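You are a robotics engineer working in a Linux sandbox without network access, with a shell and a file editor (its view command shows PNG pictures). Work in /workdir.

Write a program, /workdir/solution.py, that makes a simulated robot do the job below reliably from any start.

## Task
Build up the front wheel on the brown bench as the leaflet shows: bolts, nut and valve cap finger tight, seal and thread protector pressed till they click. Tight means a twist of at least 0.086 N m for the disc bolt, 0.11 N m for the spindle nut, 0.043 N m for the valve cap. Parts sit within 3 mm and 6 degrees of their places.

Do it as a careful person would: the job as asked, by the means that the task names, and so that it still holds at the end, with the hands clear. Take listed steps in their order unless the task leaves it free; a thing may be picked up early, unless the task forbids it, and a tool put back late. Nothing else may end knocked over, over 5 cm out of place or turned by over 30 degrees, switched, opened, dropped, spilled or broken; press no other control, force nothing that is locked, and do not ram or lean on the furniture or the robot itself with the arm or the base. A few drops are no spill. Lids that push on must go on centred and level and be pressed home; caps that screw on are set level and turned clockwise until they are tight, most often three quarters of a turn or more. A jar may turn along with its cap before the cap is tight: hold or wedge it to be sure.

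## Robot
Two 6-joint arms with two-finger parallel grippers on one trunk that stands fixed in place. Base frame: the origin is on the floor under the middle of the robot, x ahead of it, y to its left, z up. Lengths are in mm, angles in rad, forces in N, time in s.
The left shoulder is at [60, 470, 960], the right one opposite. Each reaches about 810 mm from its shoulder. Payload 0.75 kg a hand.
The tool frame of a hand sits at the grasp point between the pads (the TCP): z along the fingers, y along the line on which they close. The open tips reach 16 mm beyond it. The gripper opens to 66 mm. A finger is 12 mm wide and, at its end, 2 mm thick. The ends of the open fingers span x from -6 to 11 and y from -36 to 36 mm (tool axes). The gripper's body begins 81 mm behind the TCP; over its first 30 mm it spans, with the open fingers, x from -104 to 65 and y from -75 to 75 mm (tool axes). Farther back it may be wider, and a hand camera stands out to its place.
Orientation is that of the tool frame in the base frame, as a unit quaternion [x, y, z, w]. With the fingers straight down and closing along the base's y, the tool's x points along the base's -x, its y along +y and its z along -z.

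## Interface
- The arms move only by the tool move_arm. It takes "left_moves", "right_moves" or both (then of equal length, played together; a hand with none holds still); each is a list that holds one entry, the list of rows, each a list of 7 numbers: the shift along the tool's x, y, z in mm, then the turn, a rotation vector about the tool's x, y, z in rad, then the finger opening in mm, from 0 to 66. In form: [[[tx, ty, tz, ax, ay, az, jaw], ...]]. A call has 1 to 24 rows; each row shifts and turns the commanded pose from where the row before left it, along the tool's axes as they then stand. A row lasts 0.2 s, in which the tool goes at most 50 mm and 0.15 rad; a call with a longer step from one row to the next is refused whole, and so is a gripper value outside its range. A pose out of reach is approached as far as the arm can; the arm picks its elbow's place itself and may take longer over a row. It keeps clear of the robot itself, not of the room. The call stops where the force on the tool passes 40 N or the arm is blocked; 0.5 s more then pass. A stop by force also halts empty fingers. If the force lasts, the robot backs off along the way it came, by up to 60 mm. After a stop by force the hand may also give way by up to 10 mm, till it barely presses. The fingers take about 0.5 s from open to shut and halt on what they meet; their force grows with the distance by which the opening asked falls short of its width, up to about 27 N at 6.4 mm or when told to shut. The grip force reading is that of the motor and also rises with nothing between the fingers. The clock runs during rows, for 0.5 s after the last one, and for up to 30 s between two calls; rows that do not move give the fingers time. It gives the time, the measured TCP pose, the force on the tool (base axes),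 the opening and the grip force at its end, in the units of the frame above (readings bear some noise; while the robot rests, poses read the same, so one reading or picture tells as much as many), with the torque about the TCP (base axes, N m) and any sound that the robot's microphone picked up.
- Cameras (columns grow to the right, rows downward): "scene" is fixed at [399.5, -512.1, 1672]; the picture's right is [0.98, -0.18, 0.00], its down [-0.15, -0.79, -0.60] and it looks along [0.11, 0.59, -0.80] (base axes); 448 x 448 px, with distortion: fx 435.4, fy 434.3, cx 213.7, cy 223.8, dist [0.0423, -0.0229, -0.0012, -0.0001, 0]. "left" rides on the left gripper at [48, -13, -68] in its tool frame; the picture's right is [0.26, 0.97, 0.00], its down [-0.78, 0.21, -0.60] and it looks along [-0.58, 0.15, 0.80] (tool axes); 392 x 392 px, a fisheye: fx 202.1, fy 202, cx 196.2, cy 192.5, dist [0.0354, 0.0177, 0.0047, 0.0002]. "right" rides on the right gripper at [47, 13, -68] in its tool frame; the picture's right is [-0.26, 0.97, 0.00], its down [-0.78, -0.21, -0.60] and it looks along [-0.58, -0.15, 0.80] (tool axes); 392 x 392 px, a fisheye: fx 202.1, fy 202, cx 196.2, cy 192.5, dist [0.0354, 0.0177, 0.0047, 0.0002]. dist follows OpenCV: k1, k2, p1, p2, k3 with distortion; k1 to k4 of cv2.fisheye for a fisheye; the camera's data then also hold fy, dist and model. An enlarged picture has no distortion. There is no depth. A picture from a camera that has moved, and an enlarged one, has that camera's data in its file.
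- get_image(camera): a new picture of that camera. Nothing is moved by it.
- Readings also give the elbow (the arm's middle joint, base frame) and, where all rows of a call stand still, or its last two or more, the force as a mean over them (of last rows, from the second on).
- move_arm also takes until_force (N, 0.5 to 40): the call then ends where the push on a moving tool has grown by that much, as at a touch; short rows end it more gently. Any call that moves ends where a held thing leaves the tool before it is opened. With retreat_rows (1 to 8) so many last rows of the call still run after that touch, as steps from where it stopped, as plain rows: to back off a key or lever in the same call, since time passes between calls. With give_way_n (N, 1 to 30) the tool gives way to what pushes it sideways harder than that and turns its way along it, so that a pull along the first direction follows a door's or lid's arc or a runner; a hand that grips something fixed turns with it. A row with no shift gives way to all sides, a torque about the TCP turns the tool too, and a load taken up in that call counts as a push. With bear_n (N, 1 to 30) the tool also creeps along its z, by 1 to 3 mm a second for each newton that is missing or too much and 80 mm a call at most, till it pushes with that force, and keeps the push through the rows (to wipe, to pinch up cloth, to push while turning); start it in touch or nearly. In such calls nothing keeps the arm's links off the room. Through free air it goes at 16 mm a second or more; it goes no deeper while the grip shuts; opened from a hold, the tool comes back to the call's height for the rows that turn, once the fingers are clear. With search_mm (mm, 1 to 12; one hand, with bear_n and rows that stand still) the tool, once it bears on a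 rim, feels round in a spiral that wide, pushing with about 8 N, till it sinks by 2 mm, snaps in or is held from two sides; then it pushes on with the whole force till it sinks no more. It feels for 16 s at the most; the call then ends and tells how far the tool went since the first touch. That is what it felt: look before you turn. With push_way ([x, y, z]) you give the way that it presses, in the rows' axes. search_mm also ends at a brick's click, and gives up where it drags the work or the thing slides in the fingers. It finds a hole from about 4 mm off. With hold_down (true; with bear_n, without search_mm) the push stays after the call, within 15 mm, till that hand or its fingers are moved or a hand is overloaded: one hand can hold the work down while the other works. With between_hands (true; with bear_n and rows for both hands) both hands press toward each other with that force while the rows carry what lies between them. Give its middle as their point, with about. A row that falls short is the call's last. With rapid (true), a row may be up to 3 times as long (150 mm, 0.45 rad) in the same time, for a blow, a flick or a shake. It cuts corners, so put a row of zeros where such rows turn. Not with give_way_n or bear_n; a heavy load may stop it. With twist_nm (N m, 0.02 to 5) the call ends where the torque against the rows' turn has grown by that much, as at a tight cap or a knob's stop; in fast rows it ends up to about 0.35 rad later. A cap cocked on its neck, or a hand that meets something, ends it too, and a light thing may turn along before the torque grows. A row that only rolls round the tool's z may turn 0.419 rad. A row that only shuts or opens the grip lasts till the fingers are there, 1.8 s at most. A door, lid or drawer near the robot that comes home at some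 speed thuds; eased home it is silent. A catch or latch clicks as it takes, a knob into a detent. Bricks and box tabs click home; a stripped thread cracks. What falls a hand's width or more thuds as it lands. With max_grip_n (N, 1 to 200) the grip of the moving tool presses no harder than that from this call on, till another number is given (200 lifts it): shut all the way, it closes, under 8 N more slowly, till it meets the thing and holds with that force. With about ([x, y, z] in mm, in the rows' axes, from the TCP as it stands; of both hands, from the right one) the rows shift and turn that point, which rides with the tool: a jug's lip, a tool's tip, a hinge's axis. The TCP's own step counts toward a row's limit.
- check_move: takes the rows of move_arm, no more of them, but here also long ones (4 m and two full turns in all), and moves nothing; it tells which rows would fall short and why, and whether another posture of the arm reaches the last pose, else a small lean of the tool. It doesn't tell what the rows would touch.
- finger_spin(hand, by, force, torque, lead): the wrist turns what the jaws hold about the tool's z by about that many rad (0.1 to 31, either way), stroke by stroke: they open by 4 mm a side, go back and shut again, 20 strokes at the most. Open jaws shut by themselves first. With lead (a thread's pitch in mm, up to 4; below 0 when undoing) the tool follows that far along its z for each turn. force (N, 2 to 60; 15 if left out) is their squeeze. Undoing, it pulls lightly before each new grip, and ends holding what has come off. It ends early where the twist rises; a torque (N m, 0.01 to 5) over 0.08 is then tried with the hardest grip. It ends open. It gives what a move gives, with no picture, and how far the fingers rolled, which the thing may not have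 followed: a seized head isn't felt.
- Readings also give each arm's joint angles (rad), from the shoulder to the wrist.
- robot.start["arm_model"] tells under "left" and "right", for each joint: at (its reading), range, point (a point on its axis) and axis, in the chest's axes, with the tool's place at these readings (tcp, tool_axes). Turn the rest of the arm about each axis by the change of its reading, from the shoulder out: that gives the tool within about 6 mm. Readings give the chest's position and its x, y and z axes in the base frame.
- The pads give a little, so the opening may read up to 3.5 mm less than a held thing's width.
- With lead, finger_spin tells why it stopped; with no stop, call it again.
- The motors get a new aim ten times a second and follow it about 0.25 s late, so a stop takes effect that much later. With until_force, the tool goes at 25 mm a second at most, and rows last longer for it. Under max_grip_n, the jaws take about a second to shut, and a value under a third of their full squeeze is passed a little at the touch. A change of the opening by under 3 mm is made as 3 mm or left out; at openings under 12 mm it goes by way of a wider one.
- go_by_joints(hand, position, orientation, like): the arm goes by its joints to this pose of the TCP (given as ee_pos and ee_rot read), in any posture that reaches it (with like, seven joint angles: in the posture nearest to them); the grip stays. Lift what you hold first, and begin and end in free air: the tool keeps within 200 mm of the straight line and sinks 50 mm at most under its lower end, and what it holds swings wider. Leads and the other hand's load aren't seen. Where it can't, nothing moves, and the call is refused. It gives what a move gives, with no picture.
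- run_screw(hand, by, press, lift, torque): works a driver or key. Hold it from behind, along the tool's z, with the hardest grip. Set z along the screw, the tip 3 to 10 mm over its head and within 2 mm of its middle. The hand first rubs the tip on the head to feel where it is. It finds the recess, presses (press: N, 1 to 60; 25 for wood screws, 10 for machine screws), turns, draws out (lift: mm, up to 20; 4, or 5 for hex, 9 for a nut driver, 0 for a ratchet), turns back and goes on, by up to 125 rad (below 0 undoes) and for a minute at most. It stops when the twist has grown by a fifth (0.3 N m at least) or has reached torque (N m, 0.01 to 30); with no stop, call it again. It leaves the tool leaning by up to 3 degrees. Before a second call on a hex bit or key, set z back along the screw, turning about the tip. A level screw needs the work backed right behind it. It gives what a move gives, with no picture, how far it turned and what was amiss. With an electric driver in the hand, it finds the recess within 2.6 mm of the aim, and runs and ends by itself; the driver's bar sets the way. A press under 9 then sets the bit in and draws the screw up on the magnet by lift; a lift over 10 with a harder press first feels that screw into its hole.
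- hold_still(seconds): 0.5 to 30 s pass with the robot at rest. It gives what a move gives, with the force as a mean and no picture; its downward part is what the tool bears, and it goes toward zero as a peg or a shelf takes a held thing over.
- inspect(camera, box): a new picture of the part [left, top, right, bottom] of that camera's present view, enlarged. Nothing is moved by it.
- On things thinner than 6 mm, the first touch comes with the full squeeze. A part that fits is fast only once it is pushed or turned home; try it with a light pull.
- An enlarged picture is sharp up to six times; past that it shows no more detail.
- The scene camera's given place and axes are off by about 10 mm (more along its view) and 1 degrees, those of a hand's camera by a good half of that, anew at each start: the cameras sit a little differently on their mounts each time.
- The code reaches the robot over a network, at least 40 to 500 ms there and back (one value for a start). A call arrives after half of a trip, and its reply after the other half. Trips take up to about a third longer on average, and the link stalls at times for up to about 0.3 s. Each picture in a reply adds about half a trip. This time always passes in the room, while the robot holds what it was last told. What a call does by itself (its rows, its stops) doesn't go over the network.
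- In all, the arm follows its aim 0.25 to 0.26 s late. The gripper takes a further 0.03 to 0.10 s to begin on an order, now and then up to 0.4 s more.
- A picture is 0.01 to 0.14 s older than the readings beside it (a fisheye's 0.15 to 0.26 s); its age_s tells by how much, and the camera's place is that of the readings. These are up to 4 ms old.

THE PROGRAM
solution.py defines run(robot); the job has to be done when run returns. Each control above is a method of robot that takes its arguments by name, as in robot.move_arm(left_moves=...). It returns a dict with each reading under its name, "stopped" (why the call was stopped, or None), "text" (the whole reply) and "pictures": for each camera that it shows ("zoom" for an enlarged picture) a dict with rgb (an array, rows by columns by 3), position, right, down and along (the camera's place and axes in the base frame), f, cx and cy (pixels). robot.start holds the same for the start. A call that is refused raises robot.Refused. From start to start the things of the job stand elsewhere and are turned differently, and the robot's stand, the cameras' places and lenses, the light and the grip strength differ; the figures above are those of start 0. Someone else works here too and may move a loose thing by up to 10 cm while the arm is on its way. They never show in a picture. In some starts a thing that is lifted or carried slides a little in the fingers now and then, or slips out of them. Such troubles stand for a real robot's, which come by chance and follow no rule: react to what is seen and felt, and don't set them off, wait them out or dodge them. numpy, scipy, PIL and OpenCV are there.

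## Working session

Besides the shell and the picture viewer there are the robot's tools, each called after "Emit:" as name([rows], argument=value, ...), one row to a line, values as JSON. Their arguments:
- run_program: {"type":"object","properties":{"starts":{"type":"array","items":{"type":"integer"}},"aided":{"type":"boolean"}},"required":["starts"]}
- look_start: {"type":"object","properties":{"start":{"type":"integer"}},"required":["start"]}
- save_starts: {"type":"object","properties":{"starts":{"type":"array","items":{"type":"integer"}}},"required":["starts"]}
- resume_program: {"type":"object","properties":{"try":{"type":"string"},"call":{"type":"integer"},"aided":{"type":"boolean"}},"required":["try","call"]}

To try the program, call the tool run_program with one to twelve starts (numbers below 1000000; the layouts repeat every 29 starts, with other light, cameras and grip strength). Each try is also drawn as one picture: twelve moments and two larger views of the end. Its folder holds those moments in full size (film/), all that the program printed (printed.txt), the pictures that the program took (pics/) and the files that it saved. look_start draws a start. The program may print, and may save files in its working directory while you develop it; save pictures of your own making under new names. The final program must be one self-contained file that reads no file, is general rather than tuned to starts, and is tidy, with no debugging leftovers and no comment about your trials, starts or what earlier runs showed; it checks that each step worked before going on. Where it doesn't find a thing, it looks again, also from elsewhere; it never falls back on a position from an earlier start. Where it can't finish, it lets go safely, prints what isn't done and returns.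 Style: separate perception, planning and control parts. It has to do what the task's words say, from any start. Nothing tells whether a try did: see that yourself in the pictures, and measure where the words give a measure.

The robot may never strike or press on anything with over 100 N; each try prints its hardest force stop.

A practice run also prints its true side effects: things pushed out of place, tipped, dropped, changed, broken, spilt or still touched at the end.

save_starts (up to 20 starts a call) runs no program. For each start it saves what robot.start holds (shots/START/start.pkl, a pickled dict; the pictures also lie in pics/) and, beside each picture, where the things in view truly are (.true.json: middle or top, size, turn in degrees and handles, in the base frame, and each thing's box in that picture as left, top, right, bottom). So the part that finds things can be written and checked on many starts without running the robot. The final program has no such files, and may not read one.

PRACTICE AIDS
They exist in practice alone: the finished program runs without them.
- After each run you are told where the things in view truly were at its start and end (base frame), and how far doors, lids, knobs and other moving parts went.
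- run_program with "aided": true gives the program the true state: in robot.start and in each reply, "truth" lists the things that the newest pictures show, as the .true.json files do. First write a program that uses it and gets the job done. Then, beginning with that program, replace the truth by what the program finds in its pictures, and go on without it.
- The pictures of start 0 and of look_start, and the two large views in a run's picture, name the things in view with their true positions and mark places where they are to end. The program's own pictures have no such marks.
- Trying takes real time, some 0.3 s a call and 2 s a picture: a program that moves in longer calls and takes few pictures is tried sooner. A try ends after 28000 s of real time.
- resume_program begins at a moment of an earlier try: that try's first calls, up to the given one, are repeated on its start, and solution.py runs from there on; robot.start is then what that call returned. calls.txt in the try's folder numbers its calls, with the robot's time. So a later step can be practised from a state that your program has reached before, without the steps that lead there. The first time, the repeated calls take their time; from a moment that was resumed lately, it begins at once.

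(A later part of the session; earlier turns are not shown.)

```bash
cd /workdir; cat src/h_handling.py src/i_shop.py
```

```text
# =====================================================================================
# Control: taking, carrying and setting down the small parts
# =====================================================================================

class Hand:
    """An arm with its camera and what it holds."""

    def __init__(self, arm, eye):
        self.arm, self.eye, self.planner, self.room = arm, eye, arm.planner, arm.planner.room
        self.part, self.hold = None, None

    @property
    def foot(self):
        """The middle of the held part's underside, in the tool's frame."""
        return self.hold[:3, 3]

    @property
    def lean(self):
        """The lean at which the held part is upright."""
        return lean_of(inverse(self.hold))

    def park(self, lean=10 * DEG):
        """Stands out of the other arm's way."""
        tool = hand_pose(self.planner.linkage.shoulder + [260 + 200 * np.sin(lean), 0, 40], 0, lean)
        if not np.allclose(tool, self.arm.goal):
            self.arm.travel(tool)

    def find_fingers(self):
        pictures = []
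        for lean in np.array([10, 30, 50, 20, 40, 0]) * DEG:
            self.park(lean)
            pictures.append(self.eye.look_at_fingers())
            if len(pictures) > 2 and self.eye.check_fingers(pictures, 1 - 0.06 * len(pictures)):
                return
        raise Trouble(f"the {self.arm.side} camera can't make out the fingers")

    def grasp_for(self, part, leans=None):
        """The best plain grip with one of these leans; without them, the best of any sort."""
        kind, ignore = part.kind, (part, part.stand)
        if part.lying and leans is None:
            return self.planner.moving_grasp(part)
        if part.lying:
            return self.planner.lying_grasp(part, leans)
        grasp = self.planner.grasp(kind, part.place, LEANS if leans is None else leans,
                                   heading(part.pose[:3, 0]), ignore)
        if grasp.tool is None and leans is None:
            return self.planner.cramped_grasp(kind, part.place, ignore)
        return grasp

    def hover(self, part, leans):
        """Stands some way over the grip on a part; gives the poses that lead from there to here."""
        grasp = self.grasp_for(part, leans)
        if grasp.tool is None:
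            raise Trouble(f"no free way to the {part.kind.name}")
        way = self.planner.way_out(grasp, 16, (part, part.stand))
        self.arm.jaw = grasp.opening
        self.arm.travel(way[-1])
        return way

    def see(self, part, reach):
        if not self.eye.check_part(part, reach):
            raise Lost(part, "where it was")
        self.room.note(part)

    def glance(self, place):
        """Notes any parts that have come to stand round this place."""
        middle = np.array([place[0], place[1], BENCH])
        found = self.eye.find_parts(self.eye.look(middle + 10 * UP, 80), middle,
                                    self.room.small_posts())
        for part in likeliest_parts([item for item in found if item[0] > 1.2], []):
            say("glance", part.kind.name, part.place)
            self.room.note(part)

    def glance_ahead(self, place):
        """Looks, past the held part, at the place where it is to stand."""
        yaw, lean = self.planner.bearing_of(place), 20 * DEG if self.part.lying else self.lean
        tools = [hand_pose(place + height * UP - back * level(yaw + turn), yaw + turn, lean)
                 for height, back, turn in product((130, 160), (60, 30, 0), (0, 0.5, -0.5))]
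        self.arm.travel(max(tools, key=lambda tool: (
            self.planner.reaches(tool), min(self.planner.clearance(tool, 40, load=self.arm.load), 25))))
        self.glance(place)

    def take(self, part, leans=None):
        """Takes a part. One that lies counts as upright from then on if leans are given."""
        arm, kind = self.arm, part.kind
        clear, part.landmark = 6 if part.lying else int((kind.height - kind.toe + 9) / 5), None
        self.hover(part, leans)
        self.see(part, 22)
        self.glance(part.middle)
        way, planned = self.hover(part, leans), part.middle
        arm.follow(way[clear::2][::-1])
        self.see(part, 5)
        way = [shifted(tool, part.middle - planned) for tool in way]
        arm.settle(way[clear], PAD, side=1.5, height=2)
        arm.follow(way[clear - 1::-1])
        arm.settle(way[0], PAD, side=0.9, height=0.9)
        if part.lying and leans is None:
            self.part, self.hold = part, inverse(arm.tool) @ part.pose
        else:
            self.part, self.hold, part.pose = part, hold_of(arm.tool, part), pose(at=part.place)
        arm.grip(kind.squeeze)
        say("took", kind.name, arm.width)
        arm.load = apply(self.hold, post_points((0, 0), kind.width / 2, 0, kind.height, 2))
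        self.room.posts.pop(part, None)
        arm.follow(way[1:6] + way[6::2])
        self.check_grip()

    def holds(self):
        """A hard part shows in the opening; a soft one may have to be seen."""
        kind, width = self.part.kind, self.arm.width
        if not kind.squeeze:
            return kind.width - 5 < width < (kind.height if kind is BOLT else kind.width) + 3
        if abs(width - kind.squeeze) > 0.8:
            return width > kind.squeeze
        seen = self.eye.check_held(kind, self.hold)
        return seen is not None and length(seen[:3, 3] - self.foot) < 3

    def check_grip(self):
        if not self.holds():
            raise Lost(self.part, "in the fingers")

    def see_hold(self):
        self.check_grip()
        seen = self.eye.check_held(self.part.kind, self.hold)
        say("hold", self.part.kind.name, self.arm.width, None if seen is None else twist_between(self.hold, seen) / [1, 1, 1, DEG, DEG, DEG])
        if seen is not None:
            self.hold = seen

    def tool_for(self, place, yaw):
        """The tool's pose, with this heading, in which the held part stands upright at the place."""
        return pose(rot_z(yaw - yaw_of(inverse(self.hold))), place) @ inverse(self.hold)

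    def put(self, place, turn, stand=None):
        """Stands the held part on the bench or in a stand."""
        arm, part = self.arm, self.part
        tool = self.planner.grasp(part.kind, place, [self.lean], turn, [stand]).tool
        if tool is None:
            raise Trouble(f"no way to set the {part.kind.name} down")
        yaw, depth = yaw_of(tool), stand.top[2] - place[2] if stand else 0
        arm.travel(self.tool_for(place + (depth + 20) * UP, yaw))
        self.see_hold()
        arm.settle(self.tool_for(place + (depth + 5) * UP, yaw), self.foot, side=1.0)
        tool = kept_above(self.tool_for(place, yaw), place[2] + min(part.kind.toe - 1, depth + 2))
        arm.move(shifted(tool, -UP), step=3)
        if arm.at(self.foot)[2] > apply(tool, self.foot)[2] + 1.2:
            arm.shift(-4 * UP, step=2)
        say("put", part.kind.name, arm.at(self.foot) - place)
        if arm.at(self.foot)[2] > apply(tool, self.foot)[2] + 3:
            raise Trouble(f"something is in the way of the {part.kind.name}")
        self.leave(pose((tool @ self.hold)[:3, :3], place), stand)

    def lay(self, place, turn):
        """Lays the held part on the bench, as it lay before it was taken but for the turn."""
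        lies = lying_pose(self.part.kind, place, turn)
        tool = lies @ inverse(self.hold)
        self.arm.travel(shifted(tool, 25 * UP))
        self.check_grip()
        self.arm.settle(shifted(tool, 6 * UP), side=2)
        self.arm.move(tool, step=2)
        self.leave(lies, None)

    def leave(self, where, stand):
        part = self.part
        part.pose, part.landmark, part.stand = where, None, stand
        self.room.note(part)
        self.let_go(max(top for *_, top in self.room.posts[part]))

    def let_go(self, top):
        """Opens the fingers and lifts them over this height."""
        self.arm.grip(max(self.part.kind.width, self.arm.width) + 9)
        self.part, self.arm.load = None, ()
        self.arm.rise(top + 10)

    def withdraw(self):
        """Lifts the hand away from whatever it was at."""
        arm = self.arm
        arm.weight = 0.0
        arm.relax()
        if self.part is None:
            arm.load = ()
            arm.grip(arm.width + 9)
        arm.rise(SPINDLE_TOP + 20 + (self.part.kind.toe if self.part else 0))
        if self.part is None:
            arm.grip(arm.OPEN)


# =====================================================================================
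# Control: getting to know the workplace, and fetching parts in it
# =====================================================================================

STANDS = {BOLT: (COLLAR, 7.5), WASHER: (NUT, 10)}     # what can bear a part, and how high


class Workshop:
    """The two hands, the wheel and the parts."""

    def __init__(self, robot):
        self.room = Room()
        linkages = {side: Linkage(shoulder) for side, shoulder in SHOULDERS.items()}
        self.calibration = Calibration(linkages)
        arms = [Arm(robot, side, self.calibration, Planner(linkage, self.room))
                for side, linkage in linkages.items()]
        self.left, self.right = self.hands = [Hand(arm, Eye(robot, arm)) for arm in arms]
        self.parts, self.lost, self.disc = [], set(), None
        self.mounted = {}       # the parts that are on the wheel, with the stroke that suits each
        self.landmark, self.hub_shape = None, HUB_SHAPE

    def get_bearings(self):
        for hand in (self.right, self.left):
            hand.find_fingers()
        self.find_wheel()
        for hand, count in ((self.left, 11), (self.right, 7)):
            self.calibrate(hand, count)
            hand.park()

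    def find_wheel(self):
        hand = self.left
        for x, y, distance in ((620, 230, 330), (600, 230, 260), (560, 60, 300), (620, 400, 300)):
            middle = np.array([x, y, FLANGE])
            hand.arm.travel(hand.planner.views(middle, distance)[0][1])
            fit = hand.eye.find_hub(middle, 150)
            if fit is not None:
                self.mark_wheel(fit.pose)
                return
        raise Trouble("the wheel's hub isn't to be seen")

    def note_wheel(self):
        wheel = self.calibration.landmarks[self.landmark]
        for part, _ in self.mounted.values():
            part.pose = pose(at=apply(wheel @ inverse(self.room.wheel), part.place))
        self.room.note_wheel(wheel)

    def mark_wheel(self, seen):
        """Makes the hub, seen in a new place, a new landmark."""
        guess = pose(rot_z(heading(seen[:3, 0])), [*seen[:2, 3], FLANGE])
        self.landmark = self.calibration.new_landmark(guess, [30, 30, 0.3, 1e-3, 1e-3, 0.1])
        self.note_wheel()

    def watch_wheel(self):
        """Looks whether the wheel has shifted on the bench, and if so measures it anew."""
        hand, hub = self.use(self.left), self.room.hub
        hand.arm.jaw = hand.arm.OPEN
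        for reach, (_, tool) in zip((8, 25, 60, 110), hand.planner.views(hub, 190)):
            hand.arm.travel(tool)
            fit, picture = hand.eye.check_hub(self.hub_shape, [self.room.wheel], reach), hand.eye.picture
            if fit is not None:
                shift = picture.on_level(fit.pose[:3, 3], hub[2]) - hub
                turn = twist_between(self.room.wheel, fit.pose)[5]
                say("wheel", shift, turn / DEG, fit.support)
                if length(shift) + 50 * abs(turn) > 0.9:
                    self.mark_wheel(fit.pose)
                    self.calibrate(hand, 4)
                return
        raise Trouble("the wheel's hub isn't to be seen")

    def calibrate(self, hand, count):
        """Looks at the hub from many postures, which brings out the errors of the readings."""
        seen, side = 0, hand.arm.side
        for tool in hand.planner.varied_views(self.room.hub, 2 * count):
            hand.arm.travel(tool)
            fit = hand.eye.check_hub(self.hub_shape, [self.room.wheel], 40 if seen < 4 else 14)
            if fit is not None:
                self.calibration.add(side, hand.eye.picture, self.landmark, fit, 0.004)
                self.note_wheel()
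                seen += 1
            if seen == count:
                break
        if seen < 4:
            raise Trouble(f"the {side} camera can't make out the hub")

    def scan(self, cells, choice):
        """Gives a picture of each patch of the bench, by the hand that has the better view."""
        plan = [(cell, *max(((hand, hand.planner.views(cell)) for hand in self.hands),
                            key=lambda option: [merit for merit, _ in option[1]])) for cell in cells]
        for cell, hand, views in sorted(plan, key=lambda item: item[1].arm.side):
            if views:
                self.use(hand).arm.travel(views[choice % len(views)][1])
                yield hand.eye, hand.eye.look(cell + 10 * UP, 90), cell

    def use(self, hand):
        """Gives the hand, with the other one out of its way."""
        (self.right if hand is self.left else self.left).park()
        return hand

    def survey(self):
        """Finds all the parts, looking from other sides as long as one is missing."""
        found = []
        for choice in (0, 2, 5):
            for eye, picture, cell in self.scan(bench_cells(self.room.hub), choice):
                found += eye.find_parts(picture, cell)
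                if self.disc is None:
                    self.disc = eye.find_disc(picture, cell)
            self.parts = likeliest_parts(found, [] if self.disc is None else [self.disc])
            if self.disc is not None and len(self.parts) == sum(s.count for s in KIT.values()):
                break
        if self.disc is None:
            raise Missing("the brake disc isn't to be seen")
        self.note_parts()

    def note_parts(self):
        self.room.note_disc(self.disc)
        for part in self.parts:
            self.room.note(part)
            if KIT[part.kind].rest and not part.lying:
                part.stand = part.kind
                self.room.posts[part.kind] = [(*part.place[:2], 22, BENCH + 20)]
        if BOLT in self.room.posts:
            self.room.posts[BOLT] = rack_posts([p.place for p in self.parts if p.stand is BOLT])

    def seek(self, part):
        """Looks for a part near its last place and then all over the bench; tells if it's found."""
        self.room.posts.pop(part, None)
        if part.stand is not None and any(eye.check_part(part, 4, support=0.7)
                                          for eye, _, _ in self.scan([part.place], 0)):
            self.room.note(part)
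            return True
        others = [post for other in self.parts for post in self.room.posts.get(other, ())]
        cells = sorted(bench_cells(self.room.hub), key=lambda cell: length(cell - part.place))
        for some, choice in ((cells[:9], 0), (cells[9:], 0), (cells, 2), (cells, 5)):
            found = [item for eye, picture, cell in self.scan(some, choice)
                     for item in eye.find_parts(picture, cell, others, DROPPED_KIT)]
            for seen in likeliest_parts(found, []):
                if seen.kind is part.kind:
                    part.pose, part.landmark = seen.pose, None
                    part.stand = BOLT if seen.kind is BOLT and not seen.lying else None
                    self.room.forget(part.middle)
                    self.room.note(part)
                    say("found again", part.kind.name, part.middle, part.lying)
                    return True
        return False

    def seek_disc(self):
        cells = sorted(bench_cells(self.room.hub), key=lambda cell: length(cell - self.disc[:3, 3]))
        for choice in (0, 2, 5):
            for eye, picture, cell in self.scan(cells, choice):
                disc = eye.find_disc(picture, cell)
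                if disc is not None:
                    self.room.note_disc(disc)
                    return disc
        raise Missing("the brake disc isn't to be seen")

    def clear_hands(self):
        """Lifts the hands and sets down what they hold."""
        for hand in self.hands:
            if hand.part in self.parts and not hand.holds():
                self.lost.add(hand.part)
            if hand.part in self.lost or hand.part not in self.parts:
                hand.part = None
            hand.withdraw()
        for hand in self.hands:
            if hand.part is not None:
                self.set_down(self.use(hand))

    def recover(self, trouble):
        """Clears the hands after a step went wrong, and finds what has gone astray."""
        if isinstance(trouble, Lost):
            self.lost.add(trouble.part)
        self.clear_hands()
        if self.mounted:
            with suppress(Trouble):     # the disc may lie askew on the hub
                self.watch_wheel()
        for part in list(self.lost):
            found = self.seek(part)
            if part in self.parts and not found:
                raise Missing(f"the {part.kind.name} isn't to be seen")
            if found and part not in self.parts:
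                self.parts.append(part)
                self.mounted = {name: item for name, item in self.mounted.items() if item[0] is not part}
            self.lost.remove(part)

    def part(self, kind):
        for part in sorted(self.parts, key=lambda part: part.lying):
            if part.kind is kind:
                return part
        self.parts.append(Part(kind, pose(at=self.room.hub)))
        raise Lost(self.parts[-1], "to be seen")

    def mount(self, name, part, stroke, place):
        """Notes that a part is on the wheel and no longer one of the loose ones."""
        part.pose, part.stand = pose(at=place), None
        self.parts.remove(part)
        self.mounted[name] = part, stroke

    def best_hand(self, part, leans=None):
        """The hand that can take a part best, and the merit of its grip."""
        return max(((hand, hand.grasp_for(part, leans).merit) for hand in self.hands),
                   key=lambda option: option[1])

    def fetch(self, kind, leans):
        """Brings a part into the left hand, which is to hold it with one of these leans."""
        part = self.part(kind)
        for _ in range(3):
            if part.lying or self.left.grasp_for(part, leans).tool is None:
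                (self.ferry_to_stand if kind in STANDS else self.ferry)(part, leans)
        self.use(self.left).take(part, leans)

    def ready_to_raise(self, part):
        """Lays a lying part, if need be, such that it can be stood up; gives the hand for that."""
        lying = LYING[part.kind]
        for _ in range(3):
            for _ in range(1 + lying.reversible):
                hand, merit = self.best_hand(part, lying.leans)
                if merit > 33:
                    return hand
                part.pose = turned(part.pose, rot_z(np.pi * lying.reversible), part.middle)
            hand, merit = self.best_hand(part)
            say("relay", part.kind.name, hand.arm.side, merit)
            if merit < -4:
                break
            self.use(hand).take(part)
            self.set_down(hand)
        raise Trouble(f"no way to stand the {part.kind.name} up")

    def ready_to_ferry(self, part, leans, later):
        """The hand that is to take a standing part, and any leans that suit its new place too."""
        (hand, merit), taker = self.best_hand(part), (self.left.planner, leans)
        if merit < -2:
            raise Trouble(f"no free way to the {part.kind.name}")
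        spot = handover_spot(self.room, [Handover(part.kind, [taker, (hand.planner, LEANS)]), *later])
        fitting = [lean for lean in LEANS if spot is not None and Handover(
            part.kind, [taker, (hand.planner, [lean])]).rate(spot)[0] > 36]
        return hand, fitting if hand.grasp_for(part, fitting).merit > 0 else None

    def ferry(self, part, leans, later=()):
        """Stands a part where the left hand can take it with one of these leans."""
        if part.lying:
            hand, fitting = self.ready_to_raise(part), LYING[part.kind].leans
        else:
            hand, fitting = self.ready_to_ferry(part, leans, later)
        self.use(hand).take(part, fitting)
        self.set_down(hand, leans, later)

    def set_down(self, hand, leans=LEANS, later=()):
        """Sets the held part on a free place; if it can be, on one that suits the left hand."""
        part, takers = hand.part, [(self.left.planner, leans), (hand.planner, LEANS[2:])]
        best, spare = (Handover(part.kind, [(hand.planner, [hand.lean]), taker]) for taker in takers)
        plans = [[best, *later]] * 3 + [[spare]] * 2
        if part.lying:
            plans = [[Relay(part.kind, hand.hold, hand.planner, [h.planner for h in self.hands])]] * 3
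        for plan in plans:
            spot = handover_spot(self.room, plan)
            if spot is not None:
                hand.glance_ahead(spot)
                if self.room.is_free(spot):
                    return (hand.lay if part.lying else hand.put)(spot, plan[0].rate(spot)[1])
        raise Trouble("there is no free place on the bench")

    def ferry_to_stand(self, part, leans):
        """Hands over a part that can't be taken off the bare bench, with another as its stand."""
        kind, height = STANDS[part.kind]
        stand, choice = self.part(kind), LYING[part.kind].leans if part.lying else LEANS
        hand = self.ready_to_raise(part) if part.lying else self.best_hand(part, choice)[0]

        def handover(choice):
            return Handover(part.kind, [(hand.planner, choice), (self.left.planner, leans)], height)

        def fitting(merit):
            return [lean for lean in choice if handover([lean]).rate(stand.place, [stand, part])[0] > merit]

        choice = [lean for lean in choice if hand.grasp_for(part, [lean]).merit > 0]
        if stand.lying or not (fitting(38) or part.stand is stand):
            self.ferry(stand, LEANS, [handover(choice)])
        if part.stand is not stand:
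            self.use(hand).hover(stand, LEANS)
            hand.see(stand, 15)
        self.use(hand).take(part, fitting(38) or fitting(0))
        _, turn = handover([hand.lean]).rate(stand.place, [stand])
        hand.put(stand.place + height * UP, turn, stand)
```

```bash
cd /workdir; cat src/e_sight.py src/c_wshapes.py
```

```text
# =====================================================================================
# Perception: looking at things with a hand's camera
# =====================================================================================

FINGER_HULL = np.array([[9, -1, 17], [-3, -1, 17], [9, 3, 17], [30, 0, -40], [-35, 0, -70],
                        [30, 37, -40], [-35, 42, -75], [30, 0, -60], [-20, 0, -85]], float)
FINGER_FACES = np.array([[0, 0, 1, -16.3], [0, -1, -0.095, 1.85], [0, 1, 0.41, -8.4],
                         [-1, 0, 0.35, -7.6], [1, 0, 0.3, -12.8]])
STANDING = [6, 6, 2.5, 0.02, 0.02, 0.1]     # how far a standing part may be from where it's sought
TOPPLED = [3, 3, 3, 0.1, 0.03, 0.1]
BENCH_TINT = np.array([0.23, 0.2])          # logs of its red to green and green to blue
SEATED = [1, 1, 1, 0.01, 0.01, 0.1]
IN_HAND = np.array([1, 0.6, 1, 0.015, 0.04, 0.08])


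def is_tinted(own, bench, hue):
    """Which colours have this hue, judged by the bench's colour beside them. Glare pales them."""
    tint = (BENCH_TINT - np.diff(np.log((own + 8.0) / (bench + 8.0)))) @ [1, 1j]
    if hue is None:
        return np.abs(tint) < 0.22
    slack = np.where(own.max(-1) > 245, 2, 1)
    return (np.abs(tint) > 0.35 / slack) & (np.abs(wrap(np.angle(tint) - hue)) < 22 * DEG * slack)


def has_tint(picture, top, signs):
    """Whether the top of a part that would be at this place has the right colour."""
    own, bench = (picture.colour(top + radius * level(np.arange(24) * 15 * DEG))
                  for radius in (signs.patch, 27))
    return own is not None and bench is not None and is_tinted(own, bench, signs.hue)


def spot_tints(picture, cell, reach):
    """Kinds and middles of the patches that have the colour and the size of a lying part."""
    steps = np.arange(-reach - 40, reach + 41)
    places = cell + np.stack(np.meshgrid(steps, steps, 9), -1)[:, :, 0]
    pixels = picture.pixels(places)
    view, free = picture.sample(picture.rgb, pixels), picture.sample(picture.free, pixels) > 0.5
    own, bench = cv2.medianBlur(view, 3), cv2.medianBlur(view, 71)
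    for kind in LYING:
        patches = (is_tinted(own, bench, KIT[kind].hue) & free).astype(np.uint8)
        patches = cv2.morphologyEx(patches, cv2.MORPH_CLOSE, np.ones((3, 3)))
        count, labels = cv2.connectedComponents(cv2.morphologyEx(patches, cv2.MORPH_OPEN, np.ones((5, 5))))
        for patch in (places[labels == label] for label in range(1, count)):
            if (0.4 < len(patch) / (kind.width * kind.height) < 2
                    and length(patch.mean(0) - cell) < reach):
                yield kind, patch.mean(0)


def streak_heading(picture, middle, half):
    """The heading along which the shading changes least, as it does along a lying cylinder."""
    steps = np.linspace(-half, half, 25)
    places = middle + np.stack(np.meshgrid(steps, steps, 0), -1)[:, :, 0]
    along_y, along_x = np.gradient(picture.sample(picture.tone, picture.pixels(places)), axis=(0, 1))
    slopes = ((along_x + 1j * along_y) ** 2).mean(-1)
    return np.angle(-(slopes / np.sqrt(np.abs(slopes) + 1)).sum()) / 2


def lying_as_seen(picture, kind, fit):
    middle = picture.on_level(Part(kind, fit.pose).middle, BENCH + LYING[kind].middle)
    return lying_pose(kind, middle, heading(fit.pose[:3, 2]))


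def guess_lying(picture, kind, middle):
    """The part that lies about there, if the picture bears that out, or None."""
    turns = np.arange(24) * 15 * DEG
    if not kind.flats:
        turns = streak_heading(picture, middle, 0.3 * kind.width) + turns[::12]
    fit = search_shape(picture, LYING[kind].shape, [lying_pose(kind, middle, a) for a in turns], 7,
                       TOPPLED, tries=8)
    return Part(kind, lying_as_seen(picture, kind, fit)) if fit.good(0.5, 0.7) else None


def likeliest_parts(found, discs):
    """Of all that might be parts, the best ones: no more than the kit has, and one to a place."""
    parts = []
    for _, part in sorted(found, key=lambda item: -item[0]):
        fellows = [other for other in parts if other.kind is part.kind]
        in_one_rack = all(part.lying or other.lying or length(part.place - other.place) < 130
                          for other in fellows)
        if (len(fellows) < KIT[part.kind].count and in_one_rack
                and all(length((part.middle - other.middle)[:2]) > 26 for other in parts)
                and all(length(part.place[:2] - disc[:2, 3]) > 110 for disc in discs)):
            parts.append(part)
    return parts


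def fit_held(picture, shape, tool, hold):
    """The fit of a part between the pads, where it may have slid or swivelled."""
    best = fit_shape(picture, shape, tool @ hold, IN_HAND / 4, (5, 3, 2, 2, 1.5, 1, 1))
    if best.support < 0.8:
        across = unit(np.cross(PAD - LENS, [0, 1, 0]))
        slid = [tool @ shifted(turned(hold, rot_y(a * DEG), PAD), s * across + d * unit(PAD - LENS))
                for a, s, d in product(range(-20, 21, 5), np.arange(-8, 8, 0.5), (-6, -3, 0, 3, 6))]
        slid.sort(key=lambda guess: -edge_score(picture, shape, guess))
        other = max((fit_shape(picture, shape, guess, IN_HAND) for guess in [best.pose] + slid[:6]),
                    key=lambda fit: fit.support)
        if other.support > max(best.support + 0.12, 0.6):
            return other
    return best


def least_slid(seen, before, point, eye):
    """The pose of a held part that shows like the seen one and is the likeliest after the last."""
    shifts = np.arange(-9, 9, 0.1)[:, None] * unit(apply(seen, point) - eye)
    slides = apply(inverse(before), apply(seen, point) + shifts) - point
    costs = length(slides[:, :2]) ** 2 + 2 * np.log1p((slides[:, 2] / 0.85) ** 2)
    return shifted(seen, shifts[costs.argmin()])


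class Eye:
    """The camera on one hand."""

    def __init__(self, robot, arm):
        self.robot, self.arm, self.side = robot, arm, arm.side
        self.calibration = arm.calibration
        self.lens = Picture(robot.get_image(camera=self.side)["pictures"][self.side])

    def aimed(self, picture):
        """The picture with its camera's pose by the latest calibration."""
        joints = self.calibration.joints_at(self.side, picture)
        picture.camera = (self.calibration.true_tool(self.side, joints)
                          @ self.calibration.mounts[self.side])
        return picture

    def look(self, point, radius, beyond_fingers=True):
        """An enlarged picture of what lies round this point."""
        self.arm.come_to_rest()
        mount, size = self.calibration.mounts[self.side], self.lens.size
        self.lens.camera = self.arm.tool @ mount
        half = self.lens.data["f"] * np.arctan(radius / length(point - self.lens.camera[:3, 3]))
        half = np.clip(half, size / 12, size / 2 - 1)
        middle = np.clip(self.lens.pixels(point), half, size - half)
        box = [round(v) for v in (*(middle - half), *(middle + half))]
        reply = self.robot.inspect(camera=self.side, box=box)
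        picture = self.aimed(Picture(reply["pictures"]["zoom"]))
        for side in (-1, 1) * beyond_fingers:
            hull = (FINGER_HULL + [0, self.arm.width / 2, 0]) * [1, side, 1]
            picture.hide(apply(picture.camera @ inverse(mount), hull))
        if beyond_fingers and len(self.arm.load) and not self.arm.weight:
            picture.hide(apply(picture.camera @ inverse(mount), self.arm.load), 6)
        self.picture = picture
        return picture

    def look_between_fingers(self, point, radius):
        picture = self.look(point, radius, beyond_fingers=False)
        for side in (-1, 1):
            finger = pose(np.diag([1, side, 1]), [0, -self.arm.width / 2, 0])
            picture.screens.append(FINGER_FACES @ finger @ self.calibration.mounts[self.side])
        return picture

    def look_at_fingers(self):
        """A picture that is cut out alike every time."""
        self.arm.come_to_rest()
        return self.look(self.arm.tool[:3, 3], 80, beyond_fingers=False)

    def check_fingers(self, pictures, support):
        """Learns how the camera sits on its mount from the open fingers, dark in all pictures."""
        picture = Picture({**pictures[0].data, "rgb": np.max([p.rgb for p in pictures], 0)})
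        picture.camera = self.calibration.mounts[self.side]
        guesses = [pose(at=depth * unit(TIP - picture.camera[:3, 3])) for depth in range(-34, 35, 2)]
        fit = search_shape(picture, fingers_shape(self.arm.OPEN), guesses, 18,
                           [8, 8, 8, 0.012, 0.012, 0.012], tries=8)
        if fit.good(support):
            self.calibration.mounts[self.side] = inverse(fit.from_camera)
        return fit.good(support)

    def find_hub(self, middle, reach):
        """The fit of the bare hub somewhere round this place, or None."""
        picture = self.look(middle, reach + 50)
        spots = [spot for scale in (0.94, 1, 1.06) for spot in
                 spot_rings(picture, middle, reach, scale * np.array([50, 28.5, 19]), 1.2, 2)]
        for place, _ in sorted(spots, key=lambda spot: -spot[1])[:4]:
            guesses = [pose(rot_z(turn * DEG), place + depth * unit(place - picture.camera[:3, 3]))
                       for turn, depth in product(range(-42, 45, 6), (-24, -12, 0, 12, 24))]
            fit = self.check_hub(HUB_SHAPE, guesses, 5)
            if fit is not None:
                return fit
        return None

    def check_hub(self, shape, guesses, reach):
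        """The fit of the hub within reach of the guesses, or None."""
        picture = self.look(guesses[0][:3, 3] + 10 * UP, 58 + reach)
        sight = unit(guesses[0][:3, 3] - picture.camera[:3, 3])
        guesses = [shifted(turned(guess, from_rotvec(roll * reach / 700 * sight), guess[:3, 3]),
                           depth * reach / 3 * sight)
                   for guess, depth, roll in product(guesses, (0, -1, 1), (0, -1, 1))]
        fit = search_shape(picture, shape, guesses, reach, [10, 10, 10, 0.05, 0.05, 0.05], tries=8)
        return fit if fit.good(0.7, 0.5) else None

    def find_parts(self, picture, cell, known=(), kit=KIT):
        """What may be parts, other than the known posts, in a picture of a patch of the bench."""
        found = []
        for x, y, radius, top in known:
            if length(cell[:2] - [x, y]) < 150:
                picture.hide(post_points((x, y), radius, BENCH, top, 2))
        for kind, signs in kit.items():
            tops = cell + (signs.rest + kind.height) * UP
            for top, score in spot_rings(picture, tops, 72, signs.rings, 0.6, signs.count + 2):
                if score > 0.25 and has_tint(picture, top, signs):
                    part = Part(kind, pose(at=top - kind.height * UP))
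                    fit = self.fit_part(part, 4)
                    if fit.good(0.5, 0.7):
                        part.pose = pose(rot_z(heading(fit.pose[:3, 0])), part.place)
                        found.append((score + fit.support + kind.width / 100, part))
        for part in filter(None, (guess_lying(picture, *spot) for spot in spot_tints(picture, cell, 72))):
            fit = self.fit_part(part, 4)
            say("lying?", part.kind.name, part.middle, fit.support, fit.in_view)
            if fit.good(0.6, 0.7):
                part.pose = lying_as_seen(self.picture, part.kind, fit)
                found.append((2 * fit.support, part))
        return found

    def find_disc(self, picture, cell):
        """The pose of the disc if it lies on its rest in this patch of the bench, or None."""
        middle = np.array([cell[0], cell[1], DISC_REST])
        for place, score in spot_rings(picture, middle, 72, (28.65, 54.9), 1.2, 1):
            if score > 0.25:
                return self.check_disc([pose(rot_z(a * DEG), place) for a in range(-45, 45, 3)], 6)
        return None

    def fit_part(self, part, reach):
        kind = part.kind
        picture = self.look(part.middle, 0.6 * max(kind.width, kind.height) + reach + 8)
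        shape, slack, turns = kind.shape, STANDING, range(-30, 30, 10) if kind.flats else [0]
        if part.lying:
            shape, slack, turns = LYING[kind].shape, TOPPLED, range(-16, 17, 8)
        guesses = [turned(part.pose, rot_z(turn * DEG), part.middle) for turn in turns]
        return search_shape(picture, shape, guesses, reach, slack)

    def check_part(self, part, reach, support=0.5):
        """Looks for a part near its last place; a sighting refines that and the calibration."""
        kind, fit, picture = part.kind, self.fit_part(part, reach), self.picture
        if not fit.good(support):
            return False
        if part.lying:
            part.pose = lying_as_seen(picture, kind, fit)
            return True
        top = picture.on_level(apply(fit.pose, kind.height * UP), part.top[2])
        if reach > 10 and not (fit.good(0.8) or has_tint(picture, top, KIT[kind])):
            return False
        if part.landmark is None or length(top - part.top) > 4:
            upright = pose(rot_z(heading(fit.pose[:3, 0])), top - kind.height * UP)
            part.landmark = self.calibration.new_landmark(upright, [9, 9, 0.4, 0.01, 0.01, 0.1])
        self.calibration.add(self.side, picture, part.landmark, fit, size_doubt=0.02)
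        part.pose = self.calibration.landmarks[part.landmark]
        return True

    def check_held(self, kind, hold):
        """The pose in the tool's frame of a part that was last known to have this one, or None."""
        tool = self.arm.tool
        picture = self.look_between_fingers(apply(tool @ hold, kind.height / 2 * UP),
                                            0.6 * max(kind.width, kind.height) + 12)
        shape = kind.shape + kind.underside
        if kind.squeeze:
            shape = shape.narrowed(min(1, (self.arm.width + 1.6) / kind.width))
        fit = fit_held(picture, shape, tool, hold)
        if kind.width < 15 or kind.squeeze:     # its size in the picture doesn't tell how far it is
            fit.pose = least_slid(fit.pose, tool @ hold, kind.height / 2 * UP, picture.camera[:3, 3])
        return inverse(tool) @ fit.pose if fit.good(0.5, 0.3) else None

    def check_height(self, part, low, high):
        """Finds how high on its axis a part sits that has been set on the wheel."""
        kind, heights, axis = part.kind, np.arange(low, high, 0.5), part.place * [1, 1, 0]
        picture = self.look_between_fingers(axis + (heights.mean() + kind.height / 2) * UP,
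                                            0.6 * max(kind.width, kind.height + high - low) + 8)
        shape = (kind.shape + kind.underside).above(min(SPIGOT - low, kind.height - 1)
                                                    if kind is not BOLT else 15)
        if kind not in (BOLT, CAP, PROTECTOR):
            shape += solid(6, kind.height, SPINDLE_TOP - heights.mean())
        if high + kind.height < SPIGOT:
            picture.keep(apply(pose(at=axis), ring(18.5, SPIGOT).edges[:, :3]))
        turns = np.arange(-6, 6) * 5 * DEG if kind.flats else [0]
        guesses = [pose(rot_z(a), axis + z * UP) for a, z in product(turns, heights)]
        fit = search_shape(picture, shape, guesses, 0.5, SEATED, tries=8)
        top, eye = apply(fit.pose, kind.height * UP), picture.camera[:3, 3]
        z = eye[2] - (eye - top)[2] * length((eye - axis)[:2]) / length((eye - top)[:2])
        say("height", kind.name, z - kind.height, fit.pose[:3, 3] - axis, heading(fit.pose[:3, 0]) / DEG, fit.support, fit.in_view)
        seen = fit.good({BOLT: 0.68, SEAL: 0.45}.get(kind, 0.58), 0.2)
        if seen:
            part.pose = pose(at=axis + (z - kind.height) * UP)
        return seen

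    def check_disc(self, guesses, reach):
        """The pose of the disc's upper face near one of the guesses, or None."""
        picture = self.look(guesses[0][:3, 3], 100)
        fit = search_shape(picture, DISC_SHAPE, guesses, reach, [5, 5, 5, 0.1, 0.1, 0.1], tries=12)
        fit = fit_shape(picture, DISC_SHAPE, fit.pose, [5, 5, 5, 0.1, 0.1, 0.1])
        return fit.pose if fit.good(0.6, 0.25) else None

    def find_disc_on_hub(self, wheel):
        """The pose of the disc round the spindle, level or tipped off the spigot, or None."""
        seat = wheel @ pose(at=DISC_THICKNESS * UP)
        offsets = [r * level(a) for r, count in ((0, 1), (8, 6), (16, 12))
                   for a in np.arange(count) * 2 * np.pi / count]
        guesses = [seat @ pose(from_rotvec(tip * DEG * np.cross(UP, unit(offset))) @ rot_z(a * DEG),
                               offset + 3 * length(unit(offset)) * UP)
                   for offset, tip, a in product(offsets, (0, 3, 6), range(-16, 17, 4))
                   if offset.any() or not tip]
        disc = self.check_disc(guesses, 5)
        if disc is None or length(disc[:3, 3] - seat[:3, 3]) > 2.5:
            return disc
        spindle = fit_shape(self.picture, SPINDLE_SHAPE, wheel, [1, 1, 0.01, 1e-3, 1e-3, 1e-3])
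        error = (spindle.pose - wheel)[:3, 3] * spindle.good()
        say("spindle", error, spindle.support, (disc - seat)[:3, 3])
        return pose(disc[:3, :3], self.picture.on_level(disc[:3, 3], seat[2, 3]) - error)


def disc_shape():
    """The disc's upper face, without its bolt holes."""
    shape = ring(28.65, 0, count=48) + ring(109.85, 0, count=48)
    for spoke in np.arange(8) * 45 * DEG:
        shape += arc(54.9, spoke + 10 * DEG, spoke + 35 * DEG)
        shape += arc(82.5, spoke + 8 * DEG, spoke + 37 * DEG)
        for side in (-5.95, 5.95):
            shape += line(rot_z(spoke) @ [57, side, 0], rot_z(spoke) @ [80, side, 0], 4)
    return shape


def fingers_shape(opening):
    """The outline of the fingertips as the camera sees it, in the tool's frame."""
    corners = np.array([[7.83, 0.22, 16.47], [-1.89, 0.02, 16.1], [7.9, 1.75, 16.45],
                        [-12.41, 2.87, -13.8], [13.08, 12.26, -8.8]]) + [0, opening / 2, 0]
    return sum((line(*corners[ends] * [1, side, 1]) for side in (-1, 1)
                for ends in ([0, 1], [2, 4], [1, 3])), Shape())


DISC_SHAPE = sum((ring(4.2, 0, hole, 12) for hole in BOLT_HOLES), disc_shape())
HUB_SHAPE = sum((ring(3.55, 0, hole, 14) for hole in BOLT_HOLES),
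                ring(50, 0, count=80) + ring(5, 45, count=24) + wall(6, 8, 44) + solid(6, -20, 8)
                + solid(28.5, 0, 4))
SPINDLE_SHAPE = ring(5, 45, count=24) + wall(6, 8, 44)


@dataclass(frozen=True, eq=False)
class Kind:
    """A small part. Its frame is in the middle of its underside, with any flats facing along y."""
    name: str
    shape: Shape
    width: float
    height: float
    toe: float              # height at which the fingers end when they hold it
    flats: bool = False
    squeeze: float = 0.0    # the opening that is asked for to hold it
    underside: Shape = field(default_factory=Shape)     # what shows only once it is lifted


TUBE = Kind("distance tube", ring(9.5, 60) + ring(6.8, 60) + wall(9.35, 0, 60) + ring(9.4, 0),
            19, 60, 46)
BEARING = Kind("ball bearing", ring(6.1, 12) + ring(9.5, 12) + ring(15.5, 12) + ring(17.8, 12),
               37, 12, 4, underside=ring(18.5, 0.7) + wall(18.5, 0.7, 11.5))
SEAL = Kind("dust seal", ring(17.4, 7.8) + ring(11.7, 7.8) + ring(18.3, 7.2) + ring(18.3, 1)
            + solid(18.3, 1, 7.2), 36.6, 7.8, 1.3, squeeze=29)
BOLT = Kind("disc bolt", hexagon(12, 24) + ring(8.3, 15.3) + solid(6.5, 15.3, 24),
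            12, 24, 16.5, flats=True,
            underside=wall(4, 1, 14) + ring(8.3, 14) + solid(8.3, 14, 15.3))
COLLAR = Kind("short collar", ring(10.1, 21.5) + ring(6.4, 21.5) + wall(10.5, 0, 21.5)
              + ring(10.5, 0), 21, 21.5, 10)
WASHER = Kind("washer", ring(13, 2.5) + ring(6.4, 2.5), 26, 2.5, -4)
NUT = Kind("spindle nut", hexagon(19, 10) + ring(6.2, 10), 19, 10, 1.8, flats=True,
           underside=hexagon(19, 0.2) + hexagon_ridges(19, 0, 10) + solid(9.4, 0.2, 10))
CAP = Kind("valve cap", ring(4, 15.2) + wall(6, 0, 13.2) + ring(6, 0), 12, 15.2, 4)
PROTECTOR = Kind("thread protector", ring(6, 16) + wall(9.6, 0, 12.9) + ring(9.6, 0), 19.2, 16, 4)
STEM = Kind("valve", ring(3, 15) + wall(3.8, 0, 14.2), 7.6, 15, 0)

# How high the underside of each part is once it's home.
SEATS = {TUBE: 790, BEARING: 850, SEAL: 862, BOLT: 854.5, COLLAR: 862, WASHER: 884, NUT: 886.7,
         CAP: 868.8, PROTECTOR: 900}


@dataclass(frozen=True)
class Thread:
    catch: float            # height of the part's underside where the thread takes it
    pitch: float
    toe: float              # height on the part at which the fingers end when they turn it
    pinch: float            # opening asked: the fingers slip at two to three times the twist needed


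THREADS = {BOLT: Thread(862, 1.25, 15.8, 4), NUT: Thread(894, 1.25, 2.8, 15),
           CAP: Thread(871, 0.8, 4.5, 7)}


@dataclass(frozen=True)
class Signs:
    """What gives a kind of part away on the bench."""
    rings: tuple            # radii of the edges round its top
    patch: float            # radius at which its top has the tint
    hue: float = None       # from 0 for red through yellow to green; None for grey
    count: int = 1
    rest: float = 0.0       # how high over the bench its holder keeps it


KIT = {TUBE: Signs((6.8, 9.3), 8), BEARING: Signs((9.5, 15.5, 18), 12.5, 16 * DEG),
       SEAL: Signs((11.4, 18.2), 15), BOLT: Signs((6.3,), 3, 75 * DEG, count=4, rest=6),
       COLLAR: Signs((6.4, 10.1), 8.2), WASHER: Signs((6.4, 13), 10, rest=14),
       NUT: Signs((6.2, 10), 7.8), CAP: Signs((6,), 2, 150 * DEG),
       PROTECTOR: Signs((9.6,), 4, 3 * DEG)}
DROPPED_KIT = {**KIT, WASHER: replace(KIT[WASHER], rest=0)}
DISC_REST = BENCH + 19.75       # the disc's upper face as it lies on its rest


@dataclass(frozen=True)
class Lying:
    """How a kind of part lies on its side."""
    shape: Shape
    middle: float           # its height over the bench
    girth: float
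    tilt: float = 90 * DEG
    reversible: bool = False

    @property
    def leans(self):
        """The leans, reckoned from its axis, of the grips with which it can be stood up."""
        return self.tilt - np.array([37, 40, 43]) * DEG


LYING = {TUBE: Lying(sleeve(9.5, 6.8, 60), 9.5, 19, reversible=True),
         COLLAR: Lying(sleeve(10.5, 6.4, 21.5), 10.5, 21, reversible=True),
         BOLT: Lying(BOLT.shape + BOLT.underside + ring(3, 0) + hexagon_ridges(12, 15.3, 24),
                     8.8, 16.6, 103 * DEG),
         CAP: Lying(CAP.shape + ring(4, 0), 6, 12),
         PROTECTOR: Lying(PROTECTOR.shape + ring(6, 0), 9.6, 19.2)}


def lying_pose(kind, middle, turn):
    """The pose of a part that lies on the bench with its top toward this heading."""
    axes = rot_z(turn) @ rot_y(LYING[kind].tilt) @ rot_z(kind.flats * 30 * DEG)
    middle = [middle[0], middle[1], BENCH + LYING[kind].middle]
    return pose(axes, middle - kind.height / 2 * axes[:, 2])


@dataclass(eq=False)
class Part:
    """One of the things of a kind, with its pose as last seen."""
    kind: Kind
    pose: np.ndarray
    landmark: object = None
    stand: object = None    # what it is set in or on, if not the bench

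    @property
    def place(self):
        return self.pose[:3, 3]

    @property
    def middle(self):
        return apply(self.pose, self.kind.height / 2 * UP)

    @property
    def top(self):
        return apply(self.pose, self.kind.height * UP)

    @property
    def lying(self):
        return self.pose[2, 2] < 0.5
```

```bash
cd /workdir; cat dev/sd.sh; cat dev/show.py; wc -l runs/061_start25/said.txt; grep -v "^.*lying?" runs/061_start25/said.txt | tail -50 | cut -c1-170; ls runs/061_start25
```

```text
#!/bin/bash
# sd.sh RUN a b
awk -v a=$2 -v b=$3 '{x=substr($1,2)+0; if(x>=a&&x<=b){$1=$1;print}}' /workdir/runs/$1/said.txt | cut -c1-${4:-130}
# show.py RUN cols size [words in where] [a:b slice] [n1-n2 call range]
from rig import *
import re
run=sys.argv[1] if sys.argv[1]!='last' else os.path.basename(sorted(glob.glob('/workdir/runs/*'))[-1])
A=sys.argv[4:];sl=[t for t in A if ':' in t];rg=[tuple(map(int,t.split('-'))) for t in A if re.fullmatch(r'\d+-\d+',t)];tags=[t for t in A if t[0].isalpha()]
ims=[]
for run in run.split(','):
  L=[e for e in load(run) if e['kind']=='pic' and 'dist' not in e['p'] and (not tags or any(t in e['where']+e['h'] for t in tags)) and (not rg or any(a<=e['n']<=b for a,b in rg))]
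  if sl: L=eval('L['+sl[0]+']')
  for e in L:
    p=picture_of(e);F=sorted(e['fits'],key=lambda f:-f[4])[:1]
    im=draw(p,[(Shape(f[0].astype(float),*f[1:3]),p.camera@f[3]) for f in F if not os.environ.get('RAW')],1)
    im=cv2.resize(im,(int(sys.argv[3]),)*2,interpolation=cv2.INTER_AREA);cv2.putText(im,f"{e['n']}{e['h'][0]} {([''] + e['where'].split('/'))[-2].replace('check_','')} "+' '.join('%.2f'%f[4] for f in F),(2,12),0,.4,(255,255,0));ims.append(im)
sheet(ims,int(sys.argv[2]))
38 runs/061_start25/said.txt
[261 312s] cp 1
[261 312s] relay disc bolt right 7.76
[264 318s] TROUBLE the disc bolt isn't where it was @see<take<ready_to_raise<ferry_to_stand
[317 375s] found again disc bolt [ 354.1  -116.63  748.8 ] True
[317 375s] relay disc bolt right 7.76
[320 382s] TROUBLE the disc bolt isn't where it was @see<take<ready_to_raise<ferry_to_stand
[374 439s] found again disc bolt [ 353.84 -116.54  748.8 ] True
[374 439s] relay disc bolt right 7.76
[377 446s] TROUBLE the disc bolt isn't where it was @see<take<ready_to_raise<ferry_to_stand
[427 502s] found again disc bolt [ 353.99 -116.56  748.8 ] True
[427 502s] relay disc bolt right 7.76
[430 508s] TROUBLE the disc bolt isn't where it was @see<take<ready_to_raise<ferry_to_stand
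[486 566s] found again disc bolt [ 354.28 -116.61  748.8 ] True
[486 566s] relay disc bolt right 7.75
[489 574s] TROUBLE the disc bolt isn't where it was @see<take<ready_to_raise<ferry_to_stand
[541 630s] found again disc bolt [ 354.06 -116.77  748.8 ] True
[541 630s] relay disc bolt right 7.76
[544 637s] TROUBLE the disc bolt isn't where it was @see<take<ready_to_raise<ferry_to_stand
[544 637s] say:112 < carry_out:31 < trial:20 < run:27 RuntimeError('dev stop')
[544 637s] end; cpu 39
calls.txt
film
film.png
log.pkl
pics
printed.txt
said.txt
solution.py
state_261.pkl
```

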